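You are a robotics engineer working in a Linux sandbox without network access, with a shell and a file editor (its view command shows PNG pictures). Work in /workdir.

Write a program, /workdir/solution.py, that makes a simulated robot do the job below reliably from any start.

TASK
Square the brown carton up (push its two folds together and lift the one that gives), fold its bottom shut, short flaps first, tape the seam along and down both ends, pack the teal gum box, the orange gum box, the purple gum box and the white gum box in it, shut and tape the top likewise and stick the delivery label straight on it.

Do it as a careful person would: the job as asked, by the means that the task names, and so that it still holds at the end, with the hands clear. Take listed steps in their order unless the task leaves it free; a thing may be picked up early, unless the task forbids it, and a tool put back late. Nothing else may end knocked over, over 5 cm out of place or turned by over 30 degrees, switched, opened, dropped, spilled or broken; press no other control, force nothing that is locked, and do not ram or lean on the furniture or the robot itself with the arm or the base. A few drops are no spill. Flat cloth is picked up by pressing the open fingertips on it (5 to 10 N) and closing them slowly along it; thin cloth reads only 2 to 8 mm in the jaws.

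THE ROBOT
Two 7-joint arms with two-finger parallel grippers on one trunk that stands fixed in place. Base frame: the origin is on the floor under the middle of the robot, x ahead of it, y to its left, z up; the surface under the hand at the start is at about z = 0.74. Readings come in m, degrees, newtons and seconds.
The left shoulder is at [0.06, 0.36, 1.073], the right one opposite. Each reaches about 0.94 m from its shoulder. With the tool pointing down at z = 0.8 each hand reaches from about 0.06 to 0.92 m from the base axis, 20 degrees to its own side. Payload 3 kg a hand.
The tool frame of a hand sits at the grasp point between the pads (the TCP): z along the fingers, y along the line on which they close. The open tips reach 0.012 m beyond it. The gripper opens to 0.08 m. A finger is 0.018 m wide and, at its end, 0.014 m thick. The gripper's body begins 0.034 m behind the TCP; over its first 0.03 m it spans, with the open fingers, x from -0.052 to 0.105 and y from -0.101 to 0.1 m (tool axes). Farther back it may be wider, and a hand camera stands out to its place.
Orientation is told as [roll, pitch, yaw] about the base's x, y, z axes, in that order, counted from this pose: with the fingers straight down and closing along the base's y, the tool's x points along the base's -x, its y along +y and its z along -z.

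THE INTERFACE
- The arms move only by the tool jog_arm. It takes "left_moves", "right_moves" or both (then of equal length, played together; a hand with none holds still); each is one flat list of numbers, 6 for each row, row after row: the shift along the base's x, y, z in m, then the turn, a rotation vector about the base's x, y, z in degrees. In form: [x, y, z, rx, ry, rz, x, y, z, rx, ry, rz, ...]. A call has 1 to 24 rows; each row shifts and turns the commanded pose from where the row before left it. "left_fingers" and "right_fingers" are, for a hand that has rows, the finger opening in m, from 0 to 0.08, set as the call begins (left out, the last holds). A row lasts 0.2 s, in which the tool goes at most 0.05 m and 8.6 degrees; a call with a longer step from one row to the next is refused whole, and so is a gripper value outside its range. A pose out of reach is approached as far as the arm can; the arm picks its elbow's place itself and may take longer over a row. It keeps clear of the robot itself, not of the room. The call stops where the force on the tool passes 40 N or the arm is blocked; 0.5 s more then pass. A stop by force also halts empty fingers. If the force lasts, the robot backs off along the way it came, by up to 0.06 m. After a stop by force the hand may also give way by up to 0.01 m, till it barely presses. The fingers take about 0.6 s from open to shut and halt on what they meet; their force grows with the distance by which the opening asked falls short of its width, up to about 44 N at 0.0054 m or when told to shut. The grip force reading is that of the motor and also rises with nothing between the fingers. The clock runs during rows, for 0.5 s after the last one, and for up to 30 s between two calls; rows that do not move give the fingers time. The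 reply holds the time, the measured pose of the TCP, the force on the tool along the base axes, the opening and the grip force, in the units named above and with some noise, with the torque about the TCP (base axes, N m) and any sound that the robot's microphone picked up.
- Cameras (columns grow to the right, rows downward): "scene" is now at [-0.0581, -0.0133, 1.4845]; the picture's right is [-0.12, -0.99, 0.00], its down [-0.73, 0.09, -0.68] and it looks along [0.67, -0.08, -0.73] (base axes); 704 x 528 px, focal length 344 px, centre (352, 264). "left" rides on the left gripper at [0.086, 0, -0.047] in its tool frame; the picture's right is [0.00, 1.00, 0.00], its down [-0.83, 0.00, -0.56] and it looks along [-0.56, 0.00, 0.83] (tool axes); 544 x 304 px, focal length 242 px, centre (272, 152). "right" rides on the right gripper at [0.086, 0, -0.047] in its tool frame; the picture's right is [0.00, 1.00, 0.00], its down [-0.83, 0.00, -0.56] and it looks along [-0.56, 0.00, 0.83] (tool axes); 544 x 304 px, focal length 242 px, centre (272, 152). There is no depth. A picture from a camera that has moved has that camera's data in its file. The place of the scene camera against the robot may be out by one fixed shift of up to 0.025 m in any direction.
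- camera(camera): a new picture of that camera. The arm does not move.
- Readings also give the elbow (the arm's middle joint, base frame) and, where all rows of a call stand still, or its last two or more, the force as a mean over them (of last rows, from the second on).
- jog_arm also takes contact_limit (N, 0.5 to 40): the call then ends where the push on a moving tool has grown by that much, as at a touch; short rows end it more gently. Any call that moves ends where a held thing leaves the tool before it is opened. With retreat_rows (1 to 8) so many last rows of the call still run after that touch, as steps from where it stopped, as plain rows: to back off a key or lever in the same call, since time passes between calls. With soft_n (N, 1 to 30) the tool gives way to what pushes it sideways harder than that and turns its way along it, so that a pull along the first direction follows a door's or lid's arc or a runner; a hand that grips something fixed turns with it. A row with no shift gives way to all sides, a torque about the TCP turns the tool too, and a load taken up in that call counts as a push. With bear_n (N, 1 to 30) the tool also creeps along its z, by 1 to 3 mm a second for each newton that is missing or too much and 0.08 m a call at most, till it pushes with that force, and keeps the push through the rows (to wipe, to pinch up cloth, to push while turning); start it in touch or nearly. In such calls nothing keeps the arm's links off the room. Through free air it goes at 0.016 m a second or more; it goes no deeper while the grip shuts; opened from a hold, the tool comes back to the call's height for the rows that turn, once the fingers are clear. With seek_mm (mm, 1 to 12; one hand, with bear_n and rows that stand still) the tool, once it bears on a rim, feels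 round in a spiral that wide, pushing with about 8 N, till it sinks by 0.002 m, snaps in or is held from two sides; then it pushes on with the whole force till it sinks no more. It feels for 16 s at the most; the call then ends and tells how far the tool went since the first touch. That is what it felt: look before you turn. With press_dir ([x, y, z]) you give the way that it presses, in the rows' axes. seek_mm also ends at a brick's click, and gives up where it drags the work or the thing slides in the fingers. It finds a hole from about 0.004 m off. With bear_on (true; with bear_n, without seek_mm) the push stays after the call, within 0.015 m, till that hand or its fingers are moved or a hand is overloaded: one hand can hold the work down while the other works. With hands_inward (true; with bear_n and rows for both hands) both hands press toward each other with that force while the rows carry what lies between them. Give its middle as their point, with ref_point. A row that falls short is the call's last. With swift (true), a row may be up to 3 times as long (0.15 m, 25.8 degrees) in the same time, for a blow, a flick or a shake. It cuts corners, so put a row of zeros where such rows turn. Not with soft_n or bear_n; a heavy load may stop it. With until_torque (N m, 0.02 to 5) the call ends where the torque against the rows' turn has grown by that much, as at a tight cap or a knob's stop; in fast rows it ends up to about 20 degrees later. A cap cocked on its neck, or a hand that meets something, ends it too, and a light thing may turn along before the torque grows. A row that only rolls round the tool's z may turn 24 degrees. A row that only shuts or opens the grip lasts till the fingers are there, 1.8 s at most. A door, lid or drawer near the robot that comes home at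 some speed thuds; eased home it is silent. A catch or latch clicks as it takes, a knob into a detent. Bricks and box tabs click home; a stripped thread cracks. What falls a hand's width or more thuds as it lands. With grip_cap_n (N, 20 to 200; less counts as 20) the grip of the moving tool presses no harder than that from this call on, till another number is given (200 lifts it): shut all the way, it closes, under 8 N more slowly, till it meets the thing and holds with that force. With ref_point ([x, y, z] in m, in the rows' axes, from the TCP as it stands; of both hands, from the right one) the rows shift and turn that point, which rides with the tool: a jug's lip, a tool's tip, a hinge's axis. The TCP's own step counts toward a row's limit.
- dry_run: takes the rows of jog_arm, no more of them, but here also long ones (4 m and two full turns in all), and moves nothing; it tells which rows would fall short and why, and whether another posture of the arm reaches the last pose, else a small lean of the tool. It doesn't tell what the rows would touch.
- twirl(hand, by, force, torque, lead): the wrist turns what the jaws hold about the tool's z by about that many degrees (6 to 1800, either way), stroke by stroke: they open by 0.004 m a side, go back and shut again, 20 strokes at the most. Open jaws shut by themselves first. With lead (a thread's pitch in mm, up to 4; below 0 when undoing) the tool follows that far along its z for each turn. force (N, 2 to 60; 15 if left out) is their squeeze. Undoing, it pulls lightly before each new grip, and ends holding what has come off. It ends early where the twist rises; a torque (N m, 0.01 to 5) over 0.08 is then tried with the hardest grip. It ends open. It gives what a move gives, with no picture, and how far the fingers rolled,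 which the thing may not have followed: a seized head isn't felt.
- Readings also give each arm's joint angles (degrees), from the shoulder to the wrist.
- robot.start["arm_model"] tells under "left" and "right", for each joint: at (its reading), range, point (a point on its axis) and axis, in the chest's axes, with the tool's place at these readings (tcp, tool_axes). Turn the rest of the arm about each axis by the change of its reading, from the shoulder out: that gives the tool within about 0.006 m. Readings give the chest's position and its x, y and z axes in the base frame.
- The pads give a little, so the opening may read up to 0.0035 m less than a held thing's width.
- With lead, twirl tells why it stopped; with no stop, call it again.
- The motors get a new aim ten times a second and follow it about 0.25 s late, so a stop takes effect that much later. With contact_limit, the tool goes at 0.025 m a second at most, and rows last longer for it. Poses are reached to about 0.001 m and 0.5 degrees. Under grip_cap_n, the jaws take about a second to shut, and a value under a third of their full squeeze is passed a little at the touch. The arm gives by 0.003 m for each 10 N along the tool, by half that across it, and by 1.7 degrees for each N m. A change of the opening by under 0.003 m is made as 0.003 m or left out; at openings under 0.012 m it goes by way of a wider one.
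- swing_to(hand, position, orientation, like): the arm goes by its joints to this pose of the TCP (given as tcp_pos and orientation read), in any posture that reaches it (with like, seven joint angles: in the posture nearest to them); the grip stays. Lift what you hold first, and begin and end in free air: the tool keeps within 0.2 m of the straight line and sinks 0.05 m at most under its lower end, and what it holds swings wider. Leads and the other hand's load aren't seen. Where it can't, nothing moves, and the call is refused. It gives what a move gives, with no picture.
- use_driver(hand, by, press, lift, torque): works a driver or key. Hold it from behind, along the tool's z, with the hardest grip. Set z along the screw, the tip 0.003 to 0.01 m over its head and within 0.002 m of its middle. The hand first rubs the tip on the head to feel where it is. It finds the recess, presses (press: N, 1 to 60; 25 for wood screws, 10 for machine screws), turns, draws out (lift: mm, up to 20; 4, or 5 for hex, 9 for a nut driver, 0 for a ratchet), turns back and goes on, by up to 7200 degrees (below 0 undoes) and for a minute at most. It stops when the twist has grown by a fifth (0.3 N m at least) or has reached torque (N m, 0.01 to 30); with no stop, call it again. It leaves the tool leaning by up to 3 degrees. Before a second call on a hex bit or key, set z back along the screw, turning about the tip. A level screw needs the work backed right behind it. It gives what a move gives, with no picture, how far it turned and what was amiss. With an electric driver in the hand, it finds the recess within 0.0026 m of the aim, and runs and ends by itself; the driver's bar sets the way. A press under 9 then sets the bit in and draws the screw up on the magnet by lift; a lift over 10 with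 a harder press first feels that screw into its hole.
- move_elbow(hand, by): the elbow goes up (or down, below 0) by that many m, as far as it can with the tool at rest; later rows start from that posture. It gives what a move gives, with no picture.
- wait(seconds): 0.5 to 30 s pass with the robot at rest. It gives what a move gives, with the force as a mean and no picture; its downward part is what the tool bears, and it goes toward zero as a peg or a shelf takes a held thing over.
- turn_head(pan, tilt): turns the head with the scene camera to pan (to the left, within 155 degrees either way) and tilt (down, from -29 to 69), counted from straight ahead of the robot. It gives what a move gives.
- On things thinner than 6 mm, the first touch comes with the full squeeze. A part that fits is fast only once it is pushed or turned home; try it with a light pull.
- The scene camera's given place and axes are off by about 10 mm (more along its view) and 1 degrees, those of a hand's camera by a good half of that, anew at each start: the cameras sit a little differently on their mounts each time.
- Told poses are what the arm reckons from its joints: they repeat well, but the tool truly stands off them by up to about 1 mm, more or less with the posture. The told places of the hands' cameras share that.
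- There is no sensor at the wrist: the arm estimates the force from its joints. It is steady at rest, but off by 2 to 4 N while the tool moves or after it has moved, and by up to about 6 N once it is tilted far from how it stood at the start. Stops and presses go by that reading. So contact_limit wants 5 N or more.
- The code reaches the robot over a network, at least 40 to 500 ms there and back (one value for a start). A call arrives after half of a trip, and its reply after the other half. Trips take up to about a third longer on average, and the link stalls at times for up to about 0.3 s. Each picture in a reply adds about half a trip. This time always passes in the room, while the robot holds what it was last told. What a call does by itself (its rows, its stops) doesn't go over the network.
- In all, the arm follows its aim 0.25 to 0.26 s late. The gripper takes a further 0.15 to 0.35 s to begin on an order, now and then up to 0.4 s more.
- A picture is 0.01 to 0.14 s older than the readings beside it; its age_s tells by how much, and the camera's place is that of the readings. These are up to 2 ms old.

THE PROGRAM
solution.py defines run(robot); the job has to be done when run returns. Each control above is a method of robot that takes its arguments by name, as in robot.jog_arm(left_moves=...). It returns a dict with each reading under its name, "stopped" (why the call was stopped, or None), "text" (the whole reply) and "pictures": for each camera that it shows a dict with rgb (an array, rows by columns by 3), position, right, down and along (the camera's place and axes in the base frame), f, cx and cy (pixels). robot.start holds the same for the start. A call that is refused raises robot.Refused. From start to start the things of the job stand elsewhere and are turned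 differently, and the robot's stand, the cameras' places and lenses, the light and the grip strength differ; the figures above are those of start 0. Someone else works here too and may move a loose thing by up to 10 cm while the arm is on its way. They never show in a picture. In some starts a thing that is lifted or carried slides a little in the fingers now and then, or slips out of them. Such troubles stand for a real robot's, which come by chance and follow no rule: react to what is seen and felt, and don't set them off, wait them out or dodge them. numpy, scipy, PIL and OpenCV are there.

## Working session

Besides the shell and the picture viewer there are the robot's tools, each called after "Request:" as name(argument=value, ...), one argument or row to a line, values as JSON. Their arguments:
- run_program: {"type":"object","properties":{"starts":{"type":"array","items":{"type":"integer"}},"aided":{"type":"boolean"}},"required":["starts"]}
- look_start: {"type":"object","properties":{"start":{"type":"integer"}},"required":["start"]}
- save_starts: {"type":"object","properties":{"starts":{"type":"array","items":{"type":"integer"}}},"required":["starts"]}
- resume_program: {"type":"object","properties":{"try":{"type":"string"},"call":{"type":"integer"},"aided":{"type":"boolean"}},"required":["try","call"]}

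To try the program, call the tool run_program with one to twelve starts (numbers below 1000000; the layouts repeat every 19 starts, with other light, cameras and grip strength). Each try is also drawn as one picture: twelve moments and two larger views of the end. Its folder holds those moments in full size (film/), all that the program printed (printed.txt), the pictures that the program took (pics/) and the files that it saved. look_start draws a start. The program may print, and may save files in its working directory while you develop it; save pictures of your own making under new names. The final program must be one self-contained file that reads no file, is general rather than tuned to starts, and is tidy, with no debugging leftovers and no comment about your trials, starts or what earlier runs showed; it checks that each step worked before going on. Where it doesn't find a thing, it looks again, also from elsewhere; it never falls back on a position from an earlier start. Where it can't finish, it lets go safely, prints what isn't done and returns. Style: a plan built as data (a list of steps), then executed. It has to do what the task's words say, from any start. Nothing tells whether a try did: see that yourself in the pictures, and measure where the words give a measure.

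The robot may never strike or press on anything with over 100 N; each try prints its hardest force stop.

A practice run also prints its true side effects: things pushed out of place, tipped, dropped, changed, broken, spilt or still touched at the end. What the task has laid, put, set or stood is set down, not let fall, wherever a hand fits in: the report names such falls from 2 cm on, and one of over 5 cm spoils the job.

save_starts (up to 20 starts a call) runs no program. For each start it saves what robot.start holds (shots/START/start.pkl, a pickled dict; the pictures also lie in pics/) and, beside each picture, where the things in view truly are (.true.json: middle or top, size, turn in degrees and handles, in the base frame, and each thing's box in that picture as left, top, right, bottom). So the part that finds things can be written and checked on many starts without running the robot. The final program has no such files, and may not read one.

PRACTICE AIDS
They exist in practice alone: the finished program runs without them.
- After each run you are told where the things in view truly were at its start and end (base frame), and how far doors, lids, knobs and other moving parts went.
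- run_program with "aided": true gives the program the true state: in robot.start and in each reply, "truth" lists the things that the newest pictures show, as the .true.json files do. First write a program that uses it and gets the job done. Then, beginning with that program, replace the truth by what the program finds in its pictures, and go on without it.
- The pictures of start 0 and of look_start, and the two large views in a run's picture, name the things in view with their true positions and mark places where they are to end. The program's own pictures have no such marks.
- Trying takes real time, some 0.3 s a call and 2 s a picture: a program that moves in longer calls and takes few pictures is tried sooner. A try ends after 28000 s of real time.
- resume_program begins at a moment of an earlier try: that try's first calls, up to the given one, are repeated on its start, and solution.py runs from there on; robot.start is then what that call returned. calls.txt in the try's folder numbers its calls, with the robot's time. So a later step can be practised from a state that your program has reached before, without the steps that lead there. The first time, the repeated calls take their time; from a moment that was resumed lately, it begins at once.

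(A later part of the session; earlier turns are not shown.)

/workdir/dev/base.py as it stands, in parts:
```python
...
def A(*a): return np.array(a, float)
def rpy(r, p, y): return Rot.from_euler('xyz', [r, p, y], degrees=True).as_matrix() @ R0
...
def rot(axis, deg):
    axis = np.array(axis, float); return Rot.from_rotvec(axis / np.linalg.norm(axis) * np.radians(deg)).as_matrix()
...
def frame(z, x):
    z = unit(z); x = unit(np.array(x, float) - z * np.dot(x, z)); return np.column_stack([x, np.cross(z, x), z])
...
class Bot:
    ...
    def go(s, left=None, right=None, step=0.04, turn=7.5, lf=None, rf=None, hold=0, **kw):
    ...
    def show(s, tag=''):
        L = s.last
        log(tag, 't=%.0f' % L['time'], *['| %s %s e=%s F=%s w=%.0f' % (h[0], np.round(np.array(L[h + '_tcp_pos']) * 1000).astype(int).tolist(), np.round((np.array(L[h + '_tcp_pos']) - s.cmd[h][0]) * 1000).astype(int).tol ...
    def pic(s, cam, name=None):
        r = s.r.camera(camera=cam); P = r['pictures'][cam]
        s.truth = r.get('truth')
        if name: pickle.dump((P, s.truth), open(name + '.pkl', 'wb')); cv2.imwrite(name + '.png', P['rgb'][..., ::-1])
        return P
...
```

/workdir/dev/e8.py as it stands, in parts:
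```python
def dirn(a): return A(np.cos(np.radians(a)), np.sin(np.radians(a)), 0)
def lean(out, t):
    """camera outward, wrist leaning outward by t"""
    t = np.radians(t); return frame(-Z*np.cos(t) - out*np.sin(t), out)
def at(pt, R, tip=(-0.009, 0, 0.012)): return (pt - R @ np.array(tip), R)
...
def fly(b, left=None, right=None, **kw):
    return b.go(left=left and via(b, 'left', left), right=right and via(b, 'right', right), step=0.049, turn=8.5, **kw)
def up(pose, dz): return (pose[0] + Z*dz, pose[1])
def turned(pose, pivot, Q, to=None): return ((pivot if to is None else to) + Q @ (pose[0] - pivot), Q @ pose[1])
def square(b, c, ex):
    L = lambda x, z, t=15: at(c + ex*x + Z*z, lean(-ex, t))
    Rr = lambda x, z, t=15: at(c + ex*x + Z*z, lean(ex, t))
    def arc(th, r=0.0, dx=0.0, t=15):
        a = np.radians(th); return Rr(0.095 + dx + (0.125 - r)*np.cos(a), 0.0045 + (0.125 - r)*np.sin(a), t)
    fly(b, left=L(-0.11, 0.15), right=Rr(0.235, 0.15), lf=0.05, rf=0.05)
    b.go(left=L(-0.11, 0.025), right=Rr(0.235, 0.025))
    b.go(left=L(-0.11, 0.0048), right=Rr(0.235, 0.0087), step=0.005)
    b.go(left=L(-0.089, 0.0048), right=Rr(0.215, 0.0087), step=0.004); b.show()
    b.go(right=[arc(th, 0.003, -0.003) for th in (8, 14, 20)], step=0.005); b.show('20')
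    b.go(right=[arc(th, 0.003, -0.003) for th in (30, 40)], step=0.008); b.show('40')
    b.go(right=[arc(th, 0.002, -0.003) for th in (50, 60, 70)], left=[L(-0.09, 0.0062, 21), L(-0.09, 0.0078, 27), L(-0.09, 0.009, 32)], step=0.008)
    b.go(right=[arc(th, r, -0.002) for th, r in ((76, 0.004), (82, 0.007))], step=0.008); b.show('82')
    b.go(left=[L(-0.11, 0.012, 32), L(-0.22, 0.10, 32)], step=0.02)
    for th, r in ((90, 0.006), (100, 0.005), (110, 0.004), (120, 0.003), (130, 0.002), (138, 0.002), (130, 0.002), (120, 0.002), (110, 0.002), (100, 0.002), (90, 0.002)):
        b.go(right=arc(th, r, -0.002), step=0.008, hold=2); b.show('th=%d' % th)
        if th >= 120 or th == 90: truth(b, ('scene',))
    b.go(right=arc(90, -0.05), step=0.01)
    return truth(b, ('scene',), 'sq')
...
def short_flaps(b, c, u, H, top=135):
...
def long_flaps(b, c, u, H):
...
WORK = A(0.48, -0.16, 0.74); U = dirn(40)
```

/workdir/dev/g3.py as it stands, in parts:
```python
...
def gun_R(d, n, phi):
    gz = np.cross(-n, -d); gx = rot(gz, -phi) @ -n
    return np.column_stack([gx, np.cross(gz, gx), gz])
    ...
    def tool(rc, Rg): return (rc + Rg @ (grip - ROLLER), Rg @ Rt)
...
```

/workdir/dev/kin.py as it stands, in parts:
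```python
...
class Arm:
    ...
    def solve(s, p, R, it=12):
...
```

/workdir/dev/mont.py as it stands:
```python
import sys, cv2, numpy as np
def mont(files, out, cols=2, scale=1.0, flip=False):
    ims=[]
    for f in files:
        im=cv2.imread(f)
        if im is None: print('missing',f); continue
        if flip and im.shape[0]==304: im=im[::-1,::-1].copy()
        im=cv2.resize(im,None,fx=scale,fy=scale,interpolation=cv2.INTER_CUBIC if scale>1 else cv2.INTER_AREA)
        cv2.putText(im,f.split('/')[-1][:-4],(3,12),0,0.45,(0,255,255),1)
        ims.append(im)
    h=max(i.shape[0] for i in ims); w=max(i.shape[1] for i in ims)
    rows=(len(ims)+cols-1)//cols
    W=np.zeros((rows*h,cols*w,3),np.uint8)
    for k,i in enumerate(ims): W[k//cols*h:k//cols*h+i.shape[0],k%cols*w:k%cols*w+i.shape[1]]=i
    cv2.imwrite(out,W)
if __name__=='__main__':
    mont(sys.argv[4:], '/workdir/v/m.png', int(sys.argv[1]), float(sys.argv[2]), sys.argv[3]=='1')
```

```bash
cd /workdir && dev/L; d=runs/$(ls runs | sort -n | tail -1); python3 dev/mont.py 3 1 1 $d/k?.png
```

```text
014_start12 13:04:07
press -25 t=25 | l [470,-98,874] e=[0,-1,0] F=[-1,0,-1] w=80 | r [495,-152,957] e=[1,1,5] F=[-3,2,11] w=22
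roll t=28 | l [470,-97,874] e=[0,1,0] F=[-4,4,1] w=80 | r [417,-136,954] e=[2,-2,2] F=[3,-4,1] w=22
  ! right hand out of reach,approached as far as the arm can: row 2 (row 2: the arm would meet the other arm; short by 0.007 m and 0.0 degrees)
off t=29 | l [471,-97,873] e=[1,1,0] F=[0,3,1] w=80 | r [414,-134,960] e=[0,0,0] F=[-2,-2,-6] w=22
  ! right hand out of reach,approached as far as the arm can: row 1 (row 1: the arm would meet the other arm; short by 0.03 m and 0.0 degrees)
press 10 t=35 | l [470,-99,874] e=[0,-1,0] F=[0,0,1] w=80 | r [614,-179,952] e=[1,1,4] F=[3,2,4] w=22
roll t=38 | l [470,-98,874] e=[0,-1,0] F=[0,1,1] w=80 | r [537,-162,951] e=[2,0,3] F=[5,0,5] w=22
off t=40 | l [470,-99,874] e=[0,-1,0] F=[0,0,1] w=80 | r [526,-158,985] e=[0,2,0] F=[-1,-1,-5] w=22
press 33 t=46 | l [470,-98,874] e=[0,-1,0] F=[0,0,0] w=80 | r [682,-194,908] e=[1,2,0] F=[-1,0,-2] w=22
roll t=50 | l [470,-99,874] e=[0,-1,0] F=[0,0,0] w=80 | r [603,-177,907] e=[0,1,-1] F=[1,0,-3] w=22
off t=52 | l [470,-99,874] e=[0,-1,0] F=[-1,0,0] w=80 | r [594,-175,944] e=[1,1,0] F=[2,-1,-5] w=22
  ! right hand out of reach,approached as far as the arm can: row 11 (row 11: the arm would meet the other arm; short by 0.016 m and 7.0 degrees)
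press -55 t=60 | l [470,-98,874] e=[0,-1,0] F=[1,2,-2] w=80 | r [405,-132,894] e=[0,0,0] F=[-2,-1,-2] w=22
  ! right hand out of reach,approached as far as the arm can: row 7 (row 7: the arm would meet the robot's body; short by 0.004 m and 0.0 degrees)
roll t=64 | l [470,-99,874] e=[0,-1,0] F=[0,0,0] w=80 | r [354,-120,893] e=[0,0,0] F=[-1,3,-3] w=22
  ! right hand out of reach,approached as far as the arm can: row 1 (row 1: the arm would meet the robot's body; short by 0.008 m and 0.0 degrees)
off t=64 | l [470,-99,874] e=[0,-1,0] F=[0,0,0] w=80 | r [354,-120,894] e=[0,0,0] F=[-1,3,-4] w=22
  ! right hand out of reach,approached as far as the arm can: row 1 (row 1: the arm would meet the robot's body; short by 0.029 m and 0.0 degrees)
press 0 t=71 | l [470,-99,874] e=[0,-1,0] F=[0,1,0] w=80 | r [501,-155,958] e=[0,0,0] F=[0,-1,-1] w=22
  ! right hand out of reach,approached as far as the arm can: row 10 (row 10: joint 5,6 at its end (1 is at the shoulder); short by 0.004 m and 0.0 degrees)
roll t=74 | l [470,-98,874] e=[0,-1,0] F=[0,1,0] w=80 | r [575,-172,958] e=[0,0,0] F=[-1,0,-4] w=22
  ! right hand out of reach,approached as far as the arm can: row 2 (row 2: joint 5,6 at its end (1 is at the shoulder); short by 0.008 m and 1.0 degrees)
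off t=75 | l [470,-99,874] e=[0,-1,0] F=[0,0,0] w=80 | r [576,-174,967] e=[0,0,0] F=[0,0,-5] w=22
  ! right hand out of reach,approached as far as the arm can: row 1 (row 1: joint 5,6 at its end (1 is at the shoulder); short by 0.02 m and 0.0 degrees)
  ! right hand out of reach,approached as far as the arm can: row 2 (row 2: joint 5,6 at its end (1 is at the shoulder); short by 0.032 m and 1.0 degrees)
  ! right hand out of reach,approached as far as the arm can: row 3 (row 3: joint 5,6 at its end (1 is at the shoulder); short by 0.008 m and 1.0 degrees)
  ! right hand out of reach,approached as far as the arm can: row 14 (row 14: joint 5,6 at its end (1 is at the shoulder); short by 0.005 m and 1.0 degrees)
press -10 t=82 | l [470,-99,874] e=[0,-1,0] F=[-2,0,1] w=80 | r [521,-285,969] e=[0,0,0] F=[-2,2,-3] w=22
roll t=85 | l [470,-99,874] e=[0,-1,0] F=[-1,1,0] w=80 | r [432,-299,959] e=[0,1,0] F=[0,1,-6] w=22
off t=87 | l [470,-99,874] e=[0,-1,0] F=[-1,1,0] w=80 | r [422,-298,996] e=[0,0,0] F=[-2,0,-6] w=22
  ! right hand out of reach,approached as far as the arm can: row 1 (row 1: joint 5,6 at its end (1 is at the shoulder); short by 0.021 m and 1.0 degrees)
```

View /workdir/v/m.png

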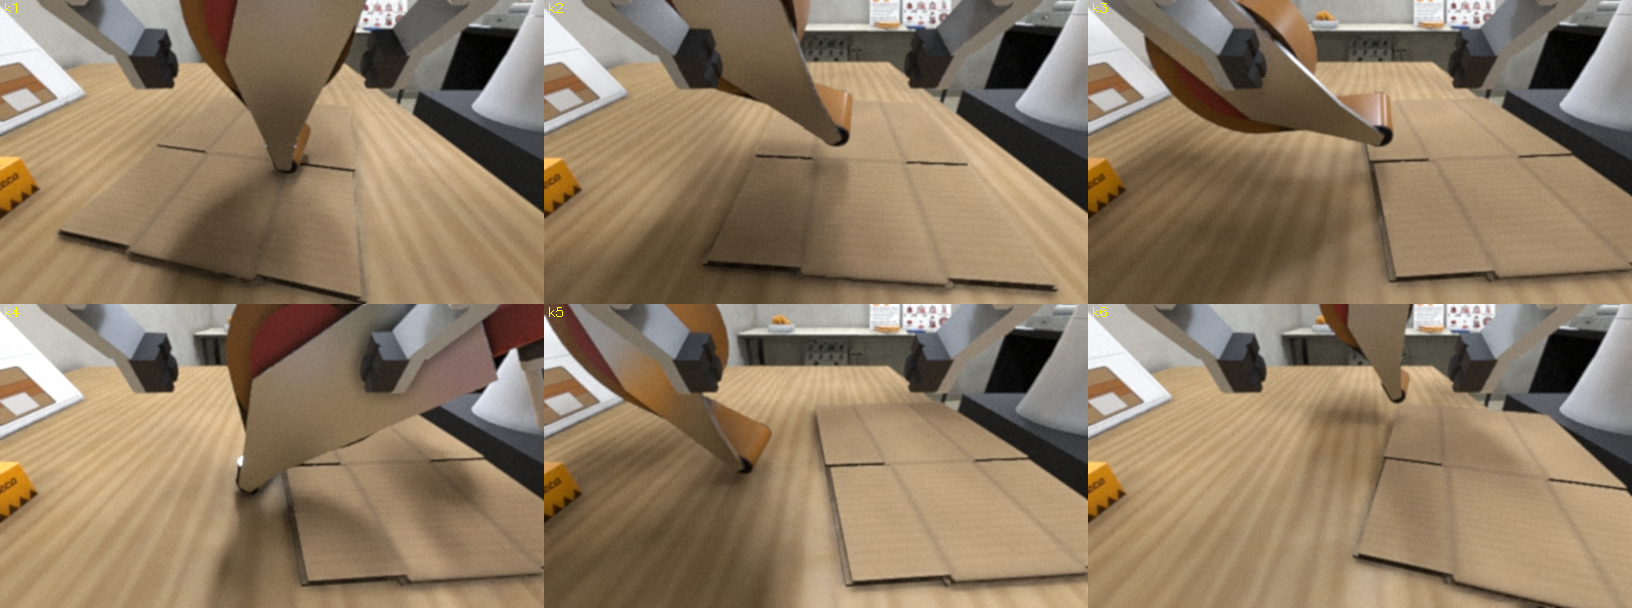

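```bash
cd /workdir/dev; python3 - <<'EOF'
s=open('g3.py').read()
i=s.index("    eye = ")
s=s[:i]+'''    H = at(c - ex*0.088 + d*0.0 + Z*-0.002, lean(-ex, 50))
    fly(b, right=tool(c + Z*0.1, gun_R(d, Z, -10)), left=up(H, 0.1), lf=0.06); b.go(left=up(H, 0.015)); b.go(left=up(H, -0.007), step=0.004, hold=2); b.show('held')
    k = 0
    for x, phi, z, sgn in ((-0.0325, -10, 0.006, 1), (-0.0325, 15, 0.004, 1)):
        S = c + ex*x - d*0.04*sgn; Rg = gun_R(d, Z, phi); k += 1
        b.go(right=tool(S + Z*0.06, Rg)); b.go(right=tool(S + Z*0.025, Rg), step=0.02, hold=1)
        b.go(right=tool(S + Z*z, Rg), step=0.004, hold=2); b.show('press %d' % phi)
        b.go(right=tool(S + Z*z + d*0.04*sgn, Rg), step=0.008, hold=2); b.show('roll'); b.pic('left', 'k%da' % k)
        b.go(right=tool(S + Z*z + d*0.08*sgn, Rg), step=0.008, hold=2); b.show('roll'); b.pic('left', 'k%db' % k)
        b.go(right=tool(S + Z*0.04 + d*0.10*sgn, Rg), step=0.008, hold=2); b.show('off'); b.pic('left', 'k%dc' % k)
        b.go(right=up(b.cmd['right'], 0.03))
'''
open('g4.py','w').write(s)
EOF
cat base.py e8.py g4.py > ../solution.py
```

```text
(no output)
```

Request:
resume_program(
  try="013_start12",
  call=6,
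)

```text
start 12: the program ran to its end; ended at 47 s after 23 calls; force stops 2, the hardest at 45 N; side effects: tape gun is still touched; picture: runs/015_start12/film.png
truly, at the start (base frame, m): brown carton middle [0.502, -0.188, 0.742], turned -103.0 degrees; teal gum box middle [0.551, 0.181, 0.758], turned -148.0 degrees; brown carton inside top [0.462, -0.178, 0.806], turned -103.0 degrees; orange gum box middle [0.712, -0.143, 0.758], turned 179.0 degrees; purple gum box middle [0.425, 0.114, 0.758], turned -144.0 degrees; white gum box middle [0.624, 0.057, 0.758], turned -74.0 degrees; delivery label middle [0.799, 0.067, 0.815], turned -87.0 degrees; brown carton front top flap middle [0.58, -0.206, 0.742], turned to 0.0 degrees (shut 90.0, open 0.0); brown carton left top flap middle [0.584, -0.174, 0.748], turned to 0.0 degrees (shut 90.0, open 0.0); brown carton back top flap middle [0.552, -0.328, 0.75], turned to 0.0 degrees (shut 90.0, open 0.0); brown carton left wall middle [0.51, -0.156, 0.748], turned to 2.0 degrees (shut 90.0, open 0.0); brown carton back wall middle [0.474, -0.309, 0.75], turned to 178.0 degrees (shut 90.0, open 0.0); brown carton left bottom flap middle [0.436, -0.139, 0.748], turned to 0.0 degrees (shut 90.0, open 0.0); brown carton front bottom flap middle [0.425, -0.17, 0.742], turned to 0.0 degrees (shut 90.0, open 0.0); brown carton back bottom flap middle [0.396, -0.291, 0.75], turned to 0.0 degrees (shut 90.0, open 0.0); white lead middle [0.591, 0.28, 0.743]
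truly, at the end (base frame, m): brown carton middle [0.502, -0.188, 0.742], turned -103.0 degrees; teal gum box middle [0.551, 0.181, 0.758], turned -148.0 degrees; brown carton inside top [0.461, -0.178, 0.806], turned -103.0 degrees; orange gum box middle [0.712, -0.143, 0.758], turned 179.0 degrees; purple gum box middle [0.425, 0.114, 0.758], turned -144.0 degrees; white gum box middle [0.624, 0.057, 0.758], turned -74.0 degrees; delivery label middle [0.799, 0.067, 0.815], turned -87.0 degrees; brown carton left wall middle [0.51, -0.156, 0.748], turned to 2.0 degrees (shut 90.0, open 0.0); red tape gun middle [0.532, -0.162, 0.945], turned 166.0 degrees; brown carton left top flap middle [0.584, -0.174, 0.748], turned to 0.0 degrees (shut 90.0, open 0.0); brown carton left bottom flap middle [0.436, -0.139, 0.748], turned to 0.3 degrees (shut 90.0, open 0.0); brown carton front top flap middle [0.58, -0.206, 0.742], turned to 0.1 degrees (shut 90.0, open 0.0); brown carton front bottom flap middle [0.424, -0.17, 0.742], turned to 0.1 degrees (shut 90.0, open 0.0); brown carton back wall middle [0.474, -0.309, 0.75], turned to 178.0 degrees (shut 90.0, open 0.0); brown carton back top flap middle [0.552, -0.328, 0.75], turned to 0.0 degrees (shut 90.0, open 0.0); brown carton back bottom flap middle [0.396, -0.291, 0.75], turned to 0.0 degrees (shut 90.0, open 0.0)
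truly, parts that move: brown carton front top flap turns from 90 (shut) to 0 (open) degrees: 0 at the start, 0 to 0.1 on the way, 0.1 at the end; brown carton left top flap turns from 90 (shut) to 0 (open) degrees: 0 at the start, 0 to 0 on the way, 0 at the end; brown carton back top flap turns from 90 (shut) to 0 (open) degrees: 0 at the start, 0 to 0 on the way, 0 at the end; brown carton left wall turns from 90 (shut) to 0 (open) degrees: 2 at the start, 2 to 2 on the way, 2 at the end; brown carton back wall turns from 90 (shut) to 0 (open) degrees: 178 at the start, 178 to 178 on the way, 178 at the end; brown carton left bottom flap turns from 90 (shut) to 0 (open) degrees: 0 at the start, 0 to 0.3 on the way, 0.3 at the end; brown carton front bottom flap turns from 90 (shut) to 0 (open) degrees: 0 at the start, 0 to 0.1 on the way, 0.1 at the end; brown carton back bottom flap turns from 90 (shut) to 0 (open) degrees: 0 at the start, 0 to 0 on the way, 0 at the end
```

```bash
cd /workdir && dev/L; d=runs/$(ls runs | sort -n | tail -1); python3 dev/mont.py 3 1 1 $d/k??.png
```

```text
015_start12 13:05:50
STOPPED stopped in row 3 (left hand): the force on the tool passed its limit at 40 N (the readings are from after the 
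STOPPED stopped in row 9 (left hand): the force on the tool passed its limit at 45 N (the readings are from after the 
held t=23 | l [529,-88,769] e=[0,0,0] F=[-1,1,1] w=60 | r [499,-186,1056] e=[1,1,0] F=[-1,1,-5] w=22
press -10 t=27 | l [528,-90,772] e=[-1,-2,2] F=[1,0,1] w=60 | r [545,-165,966] e=[0,0,4] F=[-1,1,9] w=22
roll t=29 | l [528,-90,772] e=[-1,-2,2] F=[1,0,1] w=60 | r [507,-156,966] e=[1,-1,4] F=[1,0,9] w=22
roll t=31 | l [528,-90,772] e=[-1,-2,2] F=[1,0,1] w=60 | r [468,-148,966] e=[1,-1,4] F=[1,1,7] w=22
off t=33 | l [528,-90,772] e=[-1,-2,2] F=[-1,0,2] w=60 | r [447,-142,996] e=[-1,0,0] F=[0,1,-6] w=22
press 15 t=39 | l [528,-90,772] e=[-1,-2,2] F=[-1,1,0] w=60 | r [630,-185,946] e=[0,-1,3] F=[1,0,9] w=22
roll t=41 | l [528,-90,772] e=[-1,-2,2] F=[-1,0,1] w=60 | r [591,-176,945] e=[0,-1,3] F=[2,0,6] w=22
roll t=44 | l [528,-90,772] e=[-1,-2,2] F=[-1,0,1] w=60 | r [551,-167,945] e=[0,-1,3] F=[1,0,4] w=22
off t=46 | l [528,-90,772] e=[-1,-2,2] F=[0,-1,1] w=60 | r [532,-162,978] e=[0,-1,0] F=[0,0,-5] w=22
```

View /workdir/v/m.png

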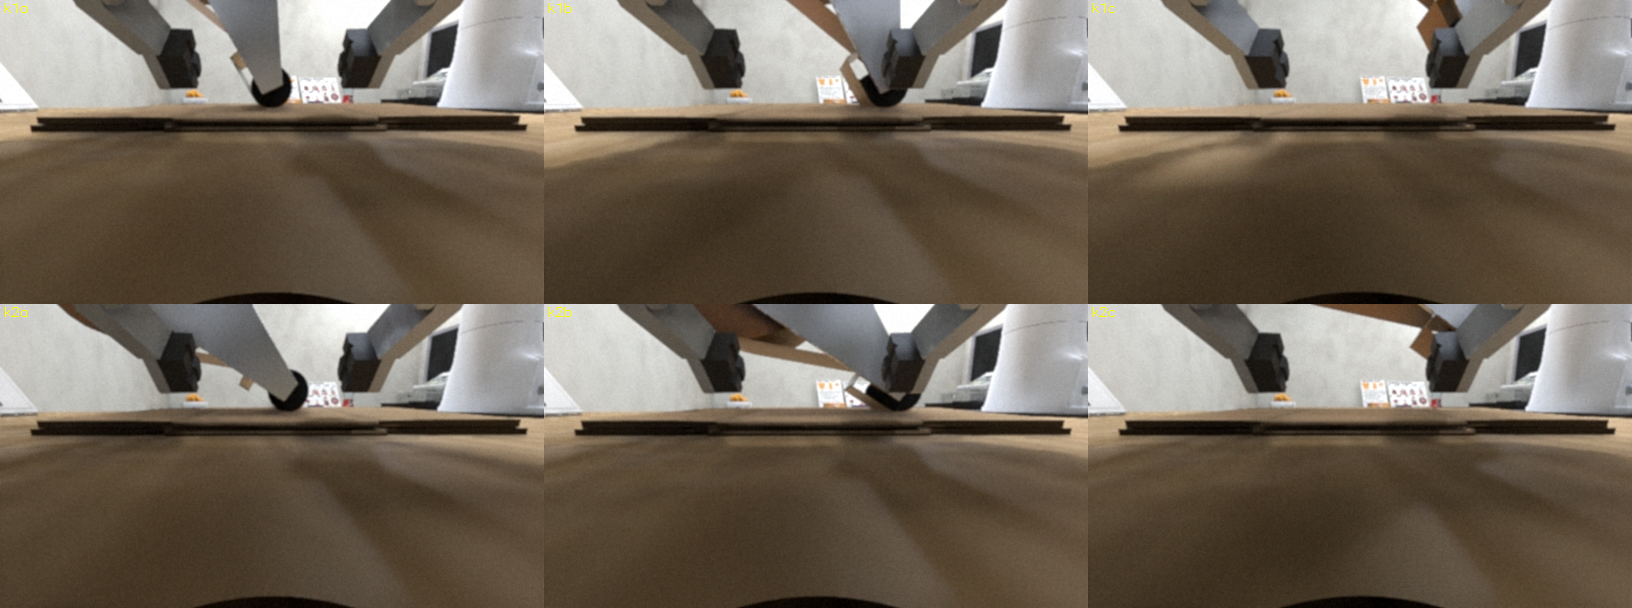

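```bash
cd /workdir/dev
cat > fake.py <<'EOF'
import numpy as np, pickle
from kin import Arm
from scipy.spatial.transform import Rotation as Rot
from scipy.spatial.distance import cdist
R0 = np.diag([-1.0, 1.0, -1.0])
def boxpts(x, y, z, d=0.012):
    g = [np.linspace(a, b, max(2, int((b-a)/d)+1)) for a, b in (x, y, z)]
    P = np.stack(np.meshgrid(*g, indexing='ij'), -1).reshape(-1, 3)
    return P[(np.isclose(P, [x[0], y[0], z[0]]) | np.isclose(P, [x[1], y[1], z[1]])).any(1)]
th = np.linspace(0, 2*np.pi, 16, endpoint=False)
BODY = np.vstack([boxpts((-.02,.02),(-.1,.1),(-.1,-.034)), boxpts((-.052,-.03),(-.016,.016),(-.08,-.046)), boxpts((.075,.107),(-.016,.016),(-.083,-.05))] + [np.c_[.044*np.cos(th), .044*np.sin(th), 0*th - h] for h in (.11,.13,.15,.17)])
def capsule(P):
    return np.vstack([P[3] + (P[4]-P[3])*f for f in np.linspace(0, 1, 12)] + [P[4] + (P[6] + (P[6]-P[6])*0 - P[4])*0.0] )
class Fake:
    class Refused(Exception): pass
    def __init__(s):
        s.a = {h: Arm(h) for h in ('left', 'right')}; s.cmd = {h: (a.tcp.copy(), a.R.copy()) for h, a in s.a.items()}; s.w = dict(left=.08, right=.08)
        s.start = s.reply(); s.obst = None; s.reset()
    def reset(s): s.st = dict(err=0, tab=9, aa=9, ob=9, ml=np.full(7, 999.), mr=np.full(7, 999.))
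    def reply(s):
        r = dict(stopped=None, text='', time=0)
        for h, (p, R) in s.cmd.items():
            r[h+'_tcp_pos'] = p; r[h+'_orientation'] = Rot.from_matrix(R @ R0.T).as_euler('xyz', degrees=True); r[h+'_contact_force'] = np.zeros(3); r[h+'_opening'] = s.w[h]
            r[h+'_wrist_torque'] = np.zeros(3); r[h+'_joint angles'] = np.degrees(s.a[h].q); r[h+'_grasp_force'] = 0
        return r
    def check(s):
        pts = {}; sph = {}
        for h, a in s.a.items():
            p, R = s.cmd[h]; e = a.solve(p, R, 6); s.st['err'] = max(s.st['err'], e[0], e[1])
            s.st['m'+h[0]] = np.minimum(s.st['m'+h[0]], np.degrees(np.minimum(a.q - a.lo, a.hi - a.q)))
            pts[h] = p + BODY @ R.T; P = a.P; top = p - R[:, 2]*0.207
            sph[h] = np.vstack([P[3] + (P[4]-P[3])*f for f in np.linspace(0, 1, 12)] + [top, top - R[:, 2]*0.03])
            s.st['tab'] = min(s.st['tab'], pts[h][:, 2].min() - .74, sph[h][:, 2].min() - .06 - .74)
            if s.obst: s.st['ob'] = min(s.st['ob'], s.obst(pts[h]).min(), s.obst(sph[h]).min() - .06)
        s.st['aa'] = min(s.st['aa'], cdist(pts['left'], pts['right']).min(), cdist(pts['left'], sph['right']).min()-.06, cdist(sph['left'], pts['right']).min()-.06, cdist(sph['left'], sph['right']).min()-.12)
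    def jog_arm(s, left_moves=None, right_moves=None, left_fingers=None, right_fingers=None, **kw):
        mv = {h: np.reshape(m, (-1, 6)) for h, m in (('left', left_moves), ('right', right_moves)) if m is not None}
        for i in range(len(next(iter(mv.values())))):
            for h, m in mv.items():
                p, R = s.cmd[h]; s.cmd[h] = (p + m[i, :3], Rot.from_rotvec(m[i, 3:], degrees=True).as_matrix() @ R)
            if any(np.any(m[i]) for m in mv.values()): s.check()
        return s.reply()
    def report(s, tag=''):
        t = s.st; f = lambda m: 'j%d:%d' % (m.argmin()+1, m.min())
        print('%-16s err %3.0f tab %4.0f arms %4.0f obst %4.0f | L %s q4 %d | R %s q4 %d' % (tag, t['err'], t['tab']*1e3, t['aa']*1e3, min(999, t['ob']*1e3), f(t['ml']), np.degrees(s.a['left'].q[3]), f(t['mr']), np.degrees(s.a['right'].q[3]))); s.reset()
def boxsdf(c, R, half):
    def f(P):
        q = np.abs((P - c) @ R) - half; return np.linalg.norm(np.maximum(q, 0), axis=1) + np.minimum(q.max(1), 0)
    return f
EOF
cat > t1.py <<'EOF'
exec(open('base.py').read()); exec(open('e8.py').read())
from fake import *
def log(*a): pass
for W in ((0.47,-0.05),(0.47,0.0)):
  for ua in (90, 70, 55):
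    for r0, ln in ((35,45),(45,45),(45,35),(55,35)):
        r = Fake(); b = Bot(r); u = dirn(ua); grip = A(*W, 0.74+0.0665)
        H = {h: turned(at(grip + u*s*0.099, lean(u*s, ln)), grip, rot(u, -r0)) for h, s in (('left', 1), ('right', -1))}
        fly(b, left=up(H['left'],.12), right=up(H['right'],.12)); b.go(**H)
        to = A(*W, 0.74+0.1115)
        b.go(**{h: [turned(H[h], grip, rot(u, 90*f), grip + (to - grip)*f + Z*(0.04*np.sin(np.pi*f))) for f in np.arange(1, 13)/12] for h in H})
        r.report('%s %d r%d l%d' % (W[1], ua, r0, ln))
EOF
time python3 t1.py
```

```text
-0.05 90 r35 l45 err   2 tab   19 arms  200 obst  999 | L j7:0 q4 118 | R j7:0 q4 121
-0.05 90 r45 l45 err  15 tab    4 arms  202 obst  999 | L j7:0 q4 122 | R j7:0 q4 126
-0.05 90 r45 l35 err  23 tab   11 arms  190 obst  999 | L j7:0 q4 118 | R j7:0 q4 123
-0.05 90 r55 l35 err  38 tab   -3 arms  192 obst  999 | L j5:0 q4 123 | R j7:0 q4 129
-0.05 70 r35 l45 err  17 tab   19 arms  196 obst  999 | L j7:8 q4 95 | R j7:0 q4 139
-0.05 70 r45 l45 err  27 tab    4 arms  198 obst  999 | L j7:0 q4 101 | R j5:0 q4 142
-0.05 70 r45 l35 err 170 tab   11 arms  190 obst  999 | L j7:0 q4 97 | R j4:0 q4 110
-0.05 70 r55 l35 err 212 tab   -3 arms  191 obst  999 | L j7:0 q4 105 | R j4:0 q4 117
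-0.05 55 r35 l45 err 174 tab   19 arms  187 obst  999 | L j7:16 q4 73 | R j4:0 q4 156
-0.05 55 r45 l45 err 202 tab    4 arms  189 obst  999 | L j7:1 q4 82 | R j4:0 q4 157
-0.05 55 r45 l35 err 137 tab   11 arms  180 obst  999 | L j7:0 q4 78 | R j4:0 q4 133
-0.05 55 r55 l35 err 111 tab   -3 arms  181 obst  999 | L j7:0 q4 88 | R j4:0 q4 139
0.0 90 r35 l45   err   2 tab   19 arms  200 obst  999 | L j7:0 q4 120 | R j7:0 q4 120
0.0 90 r45 l45   err  14 tab    4 arms  202 obst  999 | L j7:0 q4 124 | R j7:0 q4 124
0.0 90 r45 l35   err  22 tab   11 arms  190 obst  999 | L j7:0 q4 121 | R j7:0 q4 121
0.0 90 r55 l35   err  36 tab   -3 arms  192 obst  999 | L j5:0 q4 126 | R j5:0 q4 126
0.0 70 r35 l45   err  13 tab   19 arms  196 obst  999 | L j7:8 q4 98 | R j5:0 q4 138
0.0 70 r45 l45   err  30 tab    4 arms  198 obst  999 | L j7:0 q4 104 | R j5:0 q4 141
0.0 70 r45 l35   err 155 tab   11 arms  190 obst  999 | L j7:0 q4 101 | R j6:0 q4 143
0.0 70 r55 l35   err 201 tab   -3 arms  191 obst  999 | L j7:0 q4 108 | R j6:0 q4 147
0.0 55 r35 l45   err 161 tab   19 arms  187 obst  999 | L j7:15 q4 78 | R j6:0 q4 154
0.0 55 r45 l45   err 145 tab    4 arms  189 obst  999 | L j7:0 q4 86 | R j1:0 q4 141
0.0 55 r45 l35   err 126 tab   11 arms  180 obst  999 | L j7:0 q4 84 | R j6:0 q4 133
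0.0 55 r55 l35   err  17 tab   -3 arms  181 obst  999 | L j7:0 q4 94 | R j7:1 q4 152
real	0m3.742s
user	0m3.790s
sys	0m0.072s
```

```bash
cd /workdir/dev; cat > t1.py <<'EOF'
exec(open('base.py').read()); exec(open('e8.py').read())
from fake import *
def log(*a): pass
for W in ((0.48,-0.05),):
  for ua in (90, 70, 55, 40, 125):
    for r0, ln in ((35,45),(35,60),(-35,60)):
        r = Fake(); b = Bot(r); u = dirn(ua); grip = A(*W, 0.74+0.0665); sg = np.sign(r0)
        H = {h: turned(at(grip + u*s*0.099, lean(-u*s, -ln)), grip, rot(u, -r0)) for h, s in (('left', 1), ('right', -1))}
        fly(b, left=up(H['left'],.12), right=up(H['right'],.12)); b.go(**H)
        to = A(*W, 0.74+0.1115)
        b.go(**{h: [turned(H[h], grip, rot(u, sg*90*f), grip + (to - grip)*f + Z*(0.04*np.sin(np.pi*f))) for f in np.arange(1, 13)/12] for h in H})
        r.report('%s %d r%d l%d' % (W[1], ua, r0, ln))
EOF
time python3 t1.py
```

```text
-0.05 90 r35 l45 err   0 tab   29 arms  122 obst  999 | L j5:21 q4 113 | R j4:20 q4 117
-0.05 90 r35 l60 err   0 tab   20 arms  188 obst  999 | L j4:27 q4 120 | R j4:20 q4 123
-0.05 90 r-35 l60 err   0 tab   20 arms  186 obst  999 | L j4:27 q4 146 | R j4:21 q4 152
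-0.05 70 r35 l45 err   1 tab   29 arms  122 obst  999 | L j7:23 q4 89 | R j5:0 q4 135
-0.05 70 r35 l60 err   0 tab   20 arms  185 obst  999 | L j7:26 q4 98 | R j4:12 q4 141
-0.05 70 r-35 l60 err 176 tab   20 arms  174 obst  999 | L j4:39 q4 134 | R j7:0 q4 163
-0.05 55 r35 l45 err 167 tab   29 arms  120 obst  999 | L j7:23 q4 66 | R j4:0 q4 148
-0.05 55 r35 l60 err  20 tab   20 arms  175 obst  999 | L j7:24 q4 75 | R j5:0 q4 152
-0.05 55 r-35 l60 err 179 tab   20 arms  162 obst  999 | L j7:39 q4 122 | R j5:0 q4 167
-0.05 40 r35 l45 err 189 tab   29 arms  115 obst  999 | L j2:16 q4 23 | R j4:0 q4 174
-0.05 40 r35 l60 err 231 tab   20 arms  156 obst  999 | L j7:17 q4 35 | R j2:0 q4 167
-0.05 40 r-35 l60 err 152 tab   20 arms  143 obst  999 | L j2:33 q4 107 | R j2:0 q4 160
-0.05 125 r35 l45 err 242 tab   29 arms  121 obst  999 | L j1:0 q4 166 | R j7:31 q4 77
-0.05 125 r35 l60 err 234 tab   20 arms  181 obst  999 | L j6:0 q4 152 | R j7:31 q4 82
-0.05 125 r-35 l60 err 145 tab   20 arms  167 obst  999 | L j1:0 q4 146 | R j7:45 q4 125
real	0m2.481s
user	0m2.610s
sys	0m0.057s
```

```bash
cd /workdir/dev; cat > e9.py <<'EOF'
def gun_R(d, lean_):
    """gun axes, travelling along d, handle leaning along d by lean_"""
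    gz = np.cross(Z, d); gx = rot(gz, lean_) @ -Z
    return np.column_stack([gx, np.cross(gz, gx), gz])
ROLLER = A(0.1415, -0.0505, 0.0); GRIP = A(-0.045, -0.0186, 0.0); GT = lean(A(-1,0,0), 35)
def gtool(rc, Rg): return (rc + Rg @ (GRIP - ROLLER), Rg @ GT)
def hug(b, u0, grip, Q, to, r0=0, ln=60, half=0.099, lift=0.03):
    """hug the end walls at grip, turn by rotvec Q about grip, which goes to `to`"""
    H = {h: turned(at(grip + u0*s*half, lean(-u0*s, -ln), (0.009, 0, 0.012)), grip, rot(u0, -r0)) for h, s in (('left', 1), ('right', -1))}
    off = lambda P, u, d, dz=0: dict(left=(P['left'][0] + u*d + Z*dz, P['left'][1]), right=(P['right'][0] - u*d + Z*dz, P['right'][1]))
    fly(b, **off(H, u0, 0.04, 0.12), lf=0.04, rf=0.04); b.go(**off(H, u0, 0.02)); b.show('beside')
    b.go(**off(H, u0, -0.004), step=0.005, hold=2); b.show('hug')
    H = off(H, u0, -0.004); M = lambda f: Q(f)
    path = {h: [up(H[h], 0.015)] + [turned(H[h], grip, M(f), grip + (to - grip)*f + Z*(0.015 + lift*np.sin(np.pi*f))) for f in np.arange(1, 13)/12] for h in H}
    b.go(**path, step=0.02, turn=8); b.show('turned')
    E = {h: up(path[h][-1], -0.015) for h in H}; u1 = M(1) @ u0
    b.go(**E, step=0.005, hold=2); b.show('down')
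    b.go(**off(E, u1, 0.03), step=0.01); b.go(**off(E, u1, 0.05, 0.1)); truth(b, ('scene',), 'hugged')
def hold_pose(c, d, H, s, t=15):
    return at(c + d*s + Z*H, lean(d, t))
def tape_path(c, d, H, s0=-0.099, s1=0.099, drop=0.05, l0=-25, l1=52):
    r = 0.012; P = []
    for z in (-drop, -drop/2, 0): P.append((s0 - r, z, l0, A(1, 0)))
    for a in (30, 60, 90): P.append((s0 - r*np.cos(np.radians(a)), r*np.sin(np.radians(a)), l0, A(np.cos(np.radians(a)), -np.sin(np.radians(a)))))
    for f in np.arange(1, 11)/10: P.append((s0 + (s1 - s0)*f, r, l0 + (l1 - l0)*max(0, (f - 0.3)/0.7), A(0, -1)))
    for a in (30, 60, 90): P.append((s1 + r*np.sin(np.radians(a)), r*np.cos(np.radians(a)), l1, A(-np.sin(np.radians(a)), -np.cos(np.radians(a)))))
    for z in (-drop/2, -drop): P.append((s1 + r, z, l1, A(-1, 0)))
    return lambda i, press=(0.004, 0.003): gtool(c + d*(P[i][0] + P[i][3][0]*press[0]) + Z*(H + P[i][1] + P[i][3][1]*press[1]), gun_R(d, P[i][2]))
EOF
cat > t2.py <<'EOF'
exec(open('base.py').read()); exec(open('e8.py').read()); exec(open('e9.py').read())
from fake import *
def log(*a): pass
def truth(*a, **k): pass
import itertools
for W, ua, tilt in itertools.product(((0.46,-0.2),(0.5,-0.12)), (25, 40, 60, 80), (35, 52)):
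    GT = lean(A(-1,0,0), tilt)
    r = Fake(); b = Bot(r); u = dirn(ua); d = -u; c = A(*W, 0.74); H = 0.1615
    r.obst = boxsdf(c + Z*H/2, rot(Z, ua), A(0.099, 0.0665, H/2))
    T = tape_path(c, d, H)
    fly(b, left=up(hold_pose(c, d, H, 0.03), 0.1), right=(A(0.6,-0.53,0.97), GT)); b.go(left=hold_pose(c, d, H, 0.03))
    r.reset()
    fly(b, right=up(T(0), 0.08)); b.go(right=[T(i) for i in range(8)]); r.report('%s %d t%d' % (W, ua, tilt))
    fly(b, left=(A(0.45,0.25,1.05), rpy(0,0,0))); r.reset()
    b.go(right=[T(i) for i in range(8, 21)]); r.report('       rest')
EOF
time python3 t2.py
```

```text
(0.46, -0.2) 25 t35 err   0 tab  191 arms    8 obst   37 | L j7:20 q4 96 | R j7:32 q4 87
       rest      err  64 tab  175 arms  295 obst  146 | L j4:27 q4 146 | R j4:0 q4 174
(0.46, -0.2) 25 t52 err   0 tab  191 arms    2 obst   37 | L j7:20 q4 96 | R j7:31 q4 83
       rest      err 164 tab  182 arms  261 obst  166 | L j4:27 q4 146 | R j2:0 q4 174
(0.46, -0.2) 40 t35 err   0 tab  191 arms  -33 obst   37 | L j7:11 q4 89 | R j4:34 q4 78
       rest      err   0 tab  175 arms  243 obst  146 | L j4:27 q4 146 | R j4:10 q4 163
(0.46, -0.2) 40 t52 err   0 tab  191 arms  -21 obst   37 | L j7:11 q4 89 | R j4:30 q4 77
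       rest      err   0 tab  182 arms  210 obst  166 | L j4:27 q4 146 | R j4:0 q4 173
(0.46, -0.2) 60 t35 err   0 tab  191 arms  -29 obst   37 | L j7:2 q4 78 | R j4:32 q4 71
       rest      err   0 tab  175 arms  176 obst  146 | L j4:27 q4 146 | R j4:34 q4 139
(0.46, -0.2) 60 t52 err   0 tab  191 arms  -39 obst   37 | L j7:2 q4 78 | R j4:26 q4 74
       rest      err   0 tab  182 arms  152 obst  166 | L j4:27 q4 146 | R j4:24 q4 149
(0.46, -0.2) 80 t35 err   4 tab  191 arms  -48 obst   37 | L j7:0 q4 65 | R j4:30 q4 72
       rest      err   0 tab  175 arms  118 obst  146 | L j4:27 q4 146 | R j6:54 q4 115
(0.46, -0.2) 80 t52 err  24 tab  191 arms  -68 obst   37 | L j7:0 q4 65 | R j4:22 q4 80
       rest      err   0 tab  182 arms  110 obst  166 | L j4:27 q4 146 | R j4:48 q4 125
(0.5, -0.12) 25 t35 err   0 tab  191 arms    2 obst   37 | L j7:24 q4 109 | R j7:19 q4 70
       rest      err  83 tab  175 arms  243 obst  146 | L j4:27 q4 146 | R j4:0 q4 174
(0.5, -0.12) 25 t52 err  11 tab  191 arms  -30 obst   37 | L j7:24 q4 109 | R j4:14 q4 62
       rest      err 244 tab  182 arms  208 obst  166 | L j4:27 q4 146 | R j2:0 q4 174
(0.5, -0.12) 40 t35 err  79 tab  191 arms  -76 obst   37 | L j7:13 q4 102 | R j4:0 q4 6
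       rest      err 1026 tab  128 arms   82 obst  -26 | L j4:27 q4 146 | R j1:0 q4 6
(0.5, -0.12) 40 t52 err  30 tab  191 arms  -88 obst   37 | L j7:13 q4 102 | R j7:20 q4 47
       rest      err  14 tab  182 arms  174 obst  166 | L j4:27 q4 146 | R j4:0 q4 174
(0.5, -0.12) 60 t35 err  44 tab  191 arms  -98 obst   37 | L j7:3 q4 93 | R j4:25 q4 31
       rest      err   0 tab  175 arms  142 obst  146 | L j4:27 q4 146 | R j7:32 q4 139
(0.5, -0.12) 60 t52 err  42 tab  191 arms  -63 obst   37 | L j7:3 q4 93 | R j4:24 q4 30
       rest      err   0 tab  182 arms  108 obst  166 | L j4:27 q4 146 | R j4:23 q4 150
(0.5, -0.12) 80 t35 err  46 tab  191 arms -113 obst   37 | L j7:0 q4 83 | R j4:15 q4 21
       rest      err   0 tab  175 arms   76 obst  146 | L j4:27 q4 146 | R j4:21 q4 113
(0.5, -0.12) 80 t52 err  31 tab  191 arms -106 obst   37 | L j7:0 q4 83 | R j4:11 q4 17
       rest      err 1026 tab  124 arms   59 obst  -32 | L j4:27 q4 146 | R j1:0 q4 6
real	0m5.006s
user	0m4.904s
sys	0m0.119s
```

```bash
cd /workdir/dev; cat > t2.py <<'EOF'
exec(open('base.py').read()); exec(open('e8.py').read()); exec(open('e9.py').read())
from fake import *
def log(*a): pass
def truth(*a, **k): pass
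import itertools
for (W, ua), tilt in itertools.product((((0.52,-0.05),0),((0.52,-0.05),15),((0.5,-0.12),15),((0.5,-0.12),30),((0.46,-0.2),30),((0.52,0.0),-15)), (-15, 0, 20)):
    GT = lean(A(-1,0,0), tilt)
    r = Fake(); b = Bot(r); u = dirn(ua); d = -u; c = A(*W, 0.74); H = 0.1615
    r.obst = boxsdf(c + Z*H/2, rot(Z, ua), A(0.099, 0.0665, H/2))
    T = tape_path(c, d, H, l0=-10, l1=50)
    fly(b, left=up(hold_pose(c, d, H, 0.06, 10), 0.1), right=(A(0.6,-0.53,0.97), GT)); b.go(left=hold_pose(c, d, H, 0.06, 10))
    r.reset()
    fly(b, right=up(T(0), 0.08)); b.go(right=[T(i) for i in range(8)]); t = r.st.copy(); r.report('%s %d t%d' % (W, ua, tilt))
    fly(b, left=(A(0.45,0.25,1.05), rpy(0,0,0))); r.reset()
    b.go(right=[T(i) for i in range(8, 21)]); r.report('       rest')
EOF
time python3 t2.py
```

```text
(0.52, -0.05) 0 t-15 err   0 tab  169 arms   75 obst   40 | L j4:45 q4 128 | R j2:59 q4 112
       rest      err   0 tab  150 arms  228 obst   90 | L j4:27 q4 146 | R j4:7 q4 164
(0.52, -0.05) 0 t0 err   0 tab  202 arms   76 obst   40 | L j4:45 q4 128 | R j4:53 q4 111
       rest      err   0 tab  166 arms  234 obst  109 | L j4:27 q4 146 | R j4:0 q4 171
(0.52, -0.05) 0 t20 err   0 tab  202 arms   77 obst   40 | L j4:45 q4 128 | R j4:40 q4 107
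       rest      err   9 tab  175 arms  218 obst  127 | L j4:27 q4 146 | R j4:0 q4 174
(0.52, -0.05) 15 t-15 err   0 tab  169 arms   75 obst   40 | L j7:39 q4 123 | R j2:50 q4 101
       rest      err   0 tab  150 arms  234 obst   90 | L j4:27 q4 146 | R j4:16 q4 155
(0.52, -0.05) 15 t0 err   0 tab  202 arms   76 obst   40 | L j7:39 q4 123 | R j7:49 q4 99
       rest      err   0 tab  166 arms  240 obst  109 | L j4:27 q4 146 | R j4:7 q4 165
(0.52, -0.05) 15 t20 err   0 tab  202 arms   77 obst   40 | L j7:39 q4 123 | R j4:40 q4 95
       rest      err  22 tab  175 arms  226 obst  127 | L j4:27 q4 146 | R j4:0 q4 174
(0.5, -0.12) 15 t-15 err   0 tab  169 arms   75 obst   40 | L j7:35 q4 113 | R j2:56 q4 108
       rest      err   0 tab  150 arms  296 obst   90 | L j4:27 q4 146 | R j4:12 q4 159
(0.5, -0.12) 15 t0 err   0 tab  202 arms   76 obst   40 | L j7:35 q4 113 | R j7:52 q4 106
       rest      err   0 tab  166 arms  303 obst  109 | L j4:27 q4 146 | R j4:3 q4 168
(0.5, -0.12) 15 t20 err   0 tab  202 arms   71 obst   40 | L j7:35 q4 113 | R j4:40 q4 103
       rest      err  85 tab  175 arms  286 obst  127 | L j4:27 q4 146 | R j4:0 q4 174
(0.5, -0.12) 30 t-15 err   0 tab  169 arms   39 obst   40 | L j7:22 q4 107 | R j2:48 q4 96
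       rest      err   0 tab  150 arms  277 obst   90 | L j4:27 q4 146 | R j4:27 q4 145
(0.5, -0.12) 30 t0 err   0 tab  202 arms   32 obst   40 | L j7:22 q4 107 | R j7:48 q4 94
       rest      err   0 tab  166 arms  283 obst  109 | L j4:27 q4 146 | R j4:19 q4 153
(0.5, -0.12) 30 t20 err   0 tab  202 arms   24 obst   40 | L j7:22 q4 107 | R j4:40 q4 91
       rest      err   0 tab  175 arms  265 obst  127 | L j4:27 q4 146 | R j4:8 q4 165
(0.46, -0.2) 30 t-15 err   0 tab  169 arms   14 obst   40 | L j7:19 q4 94 | R j7:56 q4 107
       rest      err   0 tab  150 arms  327 obst   90 | L j4:27 q4 146 | R j4:25 q4 147
(0.46, -0.2) 30 t0 err   0 tab  202 arms   16 obst   40 | L j7:19 q4 94 | R j4:54 q4 105
       rest      err   0 tab  166 arms  332 obst  109 | L j4:27 q4 146 | R j4:18 q4 154
(0.46, -0.2) 30 t20 err   0 tab  202 arms   20 obst   40 | L j7:19 q4 94 | R j4:40 q4 103
       rest      err   0 tab  175 arms  316 obst  127 | L j4:27 q4 146 | R j4:8 q4 165
(0.52, 0.0) -15 t-15 err   0 tab  169 arms   75 obst   40 | L j4:34 q4 139 | R j5:44 q4 121
       rest      err   0 tab  150 arms  149 obst   90 | L j4:27 q4 146 | R j4:12 q4 160
(0.52, 0.0) -15 t0 err   0 tab  202 arms   76 obst   40 | L j4:34 q4 139 | R j4:52 q4 119
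       rest      err   0 tab  166 arms  156 obst  109 | L j4:27 q4 146 | R j5:7 q4 162
(0.52, 0.0) -15 t20 err   0 tab  202 arms   77 obst   40 | L j4:34 q4 139 | R j4:39 q4 115
       rest      err  17 tab  175 arms  141 obst  127 | L j4:27 q4 146 | R j5:0 q4 158
real	0m5.162s
user	0m5.196s
sys	0m0.076s
```

```bash
cd /workdir/dev; sed -i 's/GT = lean(A(-1,0,0), 35)/GT = lean(A(-1,0,0), 0)/' e9.py; cat >> e9.py <<'EOF'
def carry(b, c0, u0, c1, u1, H):
    def P(c, u, dz=0):
        w = np.cross(Z, u); return (c + w*0.0645 + Z*(H + 0.045 + dz), frame(-Z, -u))
    fly(b, left=P(c0, u0, 0.08), lf=0.04, right=(A(0.45, -0.42, 1.1), rpy(0,0,0))); b.go(left=P(c0, u0), step=0.02); b.go(left=P(c0, u0), lf=0.0, hold=4); b.show('pinch')
    b.go(left=P(c0, u0, 0.008), step=0.005); fly(b, left=P(c1, u1, 0.008)); b.go(left=P(c1, u1), step=0.004, hold=2)
    b.go(left=P(c1, u1), lf=0.04, hold=3); b.go(left=P(c1, u1, 0.08)); truth(b, ('scene', 'left'), 'carried')
EOF
cat > r9.py <<'EOF'
S1 = A(0.48, -0.12, 0.74); WORK = A(0.52, -0.12, 0.74); U = dirn(20); Y = dirn(90)
def run(robot):
    b = Bot(robot)
    T = {t['name']: t for t in robot.start['truth']}
    c = A(*T['brown carton']['centre']); c[2] = 0.74; ex = dirn(T['brown carton']['yaw'])
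    T = square(b, c, ex)
    c = A(*T['brown carton']['centre']); c[2] = 0.74; ya = T['brown carton']['yaw']; ex = dirn(ya)
    hug(b, -ex, c + Z*0.0665, lambda f: rot(Z, (-90 - ya)*f) @ rot(-ex, 90*f), S1 + Z*0.1115, 35)
    short_flaps(b, S1, Y, 0.1595)
    carry(b, S1, Y, WORK, U, 0.1595)
    long_flaps(b, WORK, U, 0.1595)
EOF
sed -i 's/(130, 0.002), (138, 0.002), (130, 0.002)/(130, 0.002), (135, 0.002), (130, 0.002)/; s/        if th >= 120 or th == 90: truth(b, (.scene.,))//' e8.py
cat > t3.py <<'EOF'
import sys
for f in ('base','e8','e9',sys.argv[1]): exec(open(f+'.py').read())
from fake import *
import json
TT = json.load(open('/workdir/shots/12/pics/000_scene.true.json'))['things']
def log(*a): pass
def truth(b, *a, **k): return {**{t['name']: t for t in TT}, 'red tape gun': dict(centre=[0.666,-0.52,0.769], yaw=24.0)}
Bot.show = lambda s, tag='': s.r.report(tag)
Bot.pic = lambda *a, **k: None
r = Fake(); r.start['truth'] = TT
run(r); r.report('end')
EOF
python3 t3.py r9 | grep -v '^th='; cat base.py e8.py e9.py r9.py > ../solution.py
```

```text
                 err   0 tab   35 arms  214 obst  999 | L j4:48 q4 107 | R j4:17 q4 149
20               err   0 tab   35 arms  246 obst  999 | L j2:53 q4 107 | R j4:21 q4 152
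40               err   0 tab   35 arms  234 obst  999 | L j2:53 q4 107 | R j4:19 q4 154
82               err   0 tab    0 arms  199 obst  999 | L j6:47 q4 110 | R j4:18 q4 153
beside           err   0 tab    7 arms  220 obst  999 | L j4:50 q4 115 | R j4:16 q4 150
hug              err   0 tab    7 arms  199 obst  999 | L j5:55 q4 113 | R j4:23 q4 149
turned           err   0 tab   22 arms  199 obst  999 | L j7:29 q4 119 | R j4:22 q4 125
down             err   0 tab   28 arms  199 obst  999 | L j7:29 q4 118 | R j7:38 q4 124
short            err 176 tab   28 arms  177 obst  999 | L j7:0 q4 137 | R j7:0 q4 145
short 45         err  21 tab  200 arms   67 obst  999 | L j4:37 q4 131 | R j7:0 q4 143
short 90         err  21 tab  173 arms   48 obst  999 | L j4:42 q4 131 | R j7:0 q4 143
short 120        err  21 tab  160 arms   46 obst  999 | L j4:42 q4 131 | R j7:0 q4 143
short 135        err  20 tab  153 arms   53 obst  999 | L j4:42 q4 131 | R j7:0 q4 143
pinch            err 179 tab  157 arms    6 obst  999 | L j7:0 q4 114 | R j2:0 q4 144
long             err 179 tab  177 arms   -9 obst  999 | L j7:0 q4 132 | R j2:0 q4 119
long 45          err  94 tab  164 arms   72 obst  999 | L j4:42 q4 124 | R j7:0 q4 124
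long 75          err  94 tab  153 arms   61 obst  999 | L j6:41 q4 122 | R j7:0 q4 125
long 92          err  94 tab  145 arms   58 obst  999 | L j6:40 q4 121 | R j7:0 q4 125
end              err  95 tab  153 arms   59 obst  999 | L j6:40 q4 132 | R j7:0 q4 121
```

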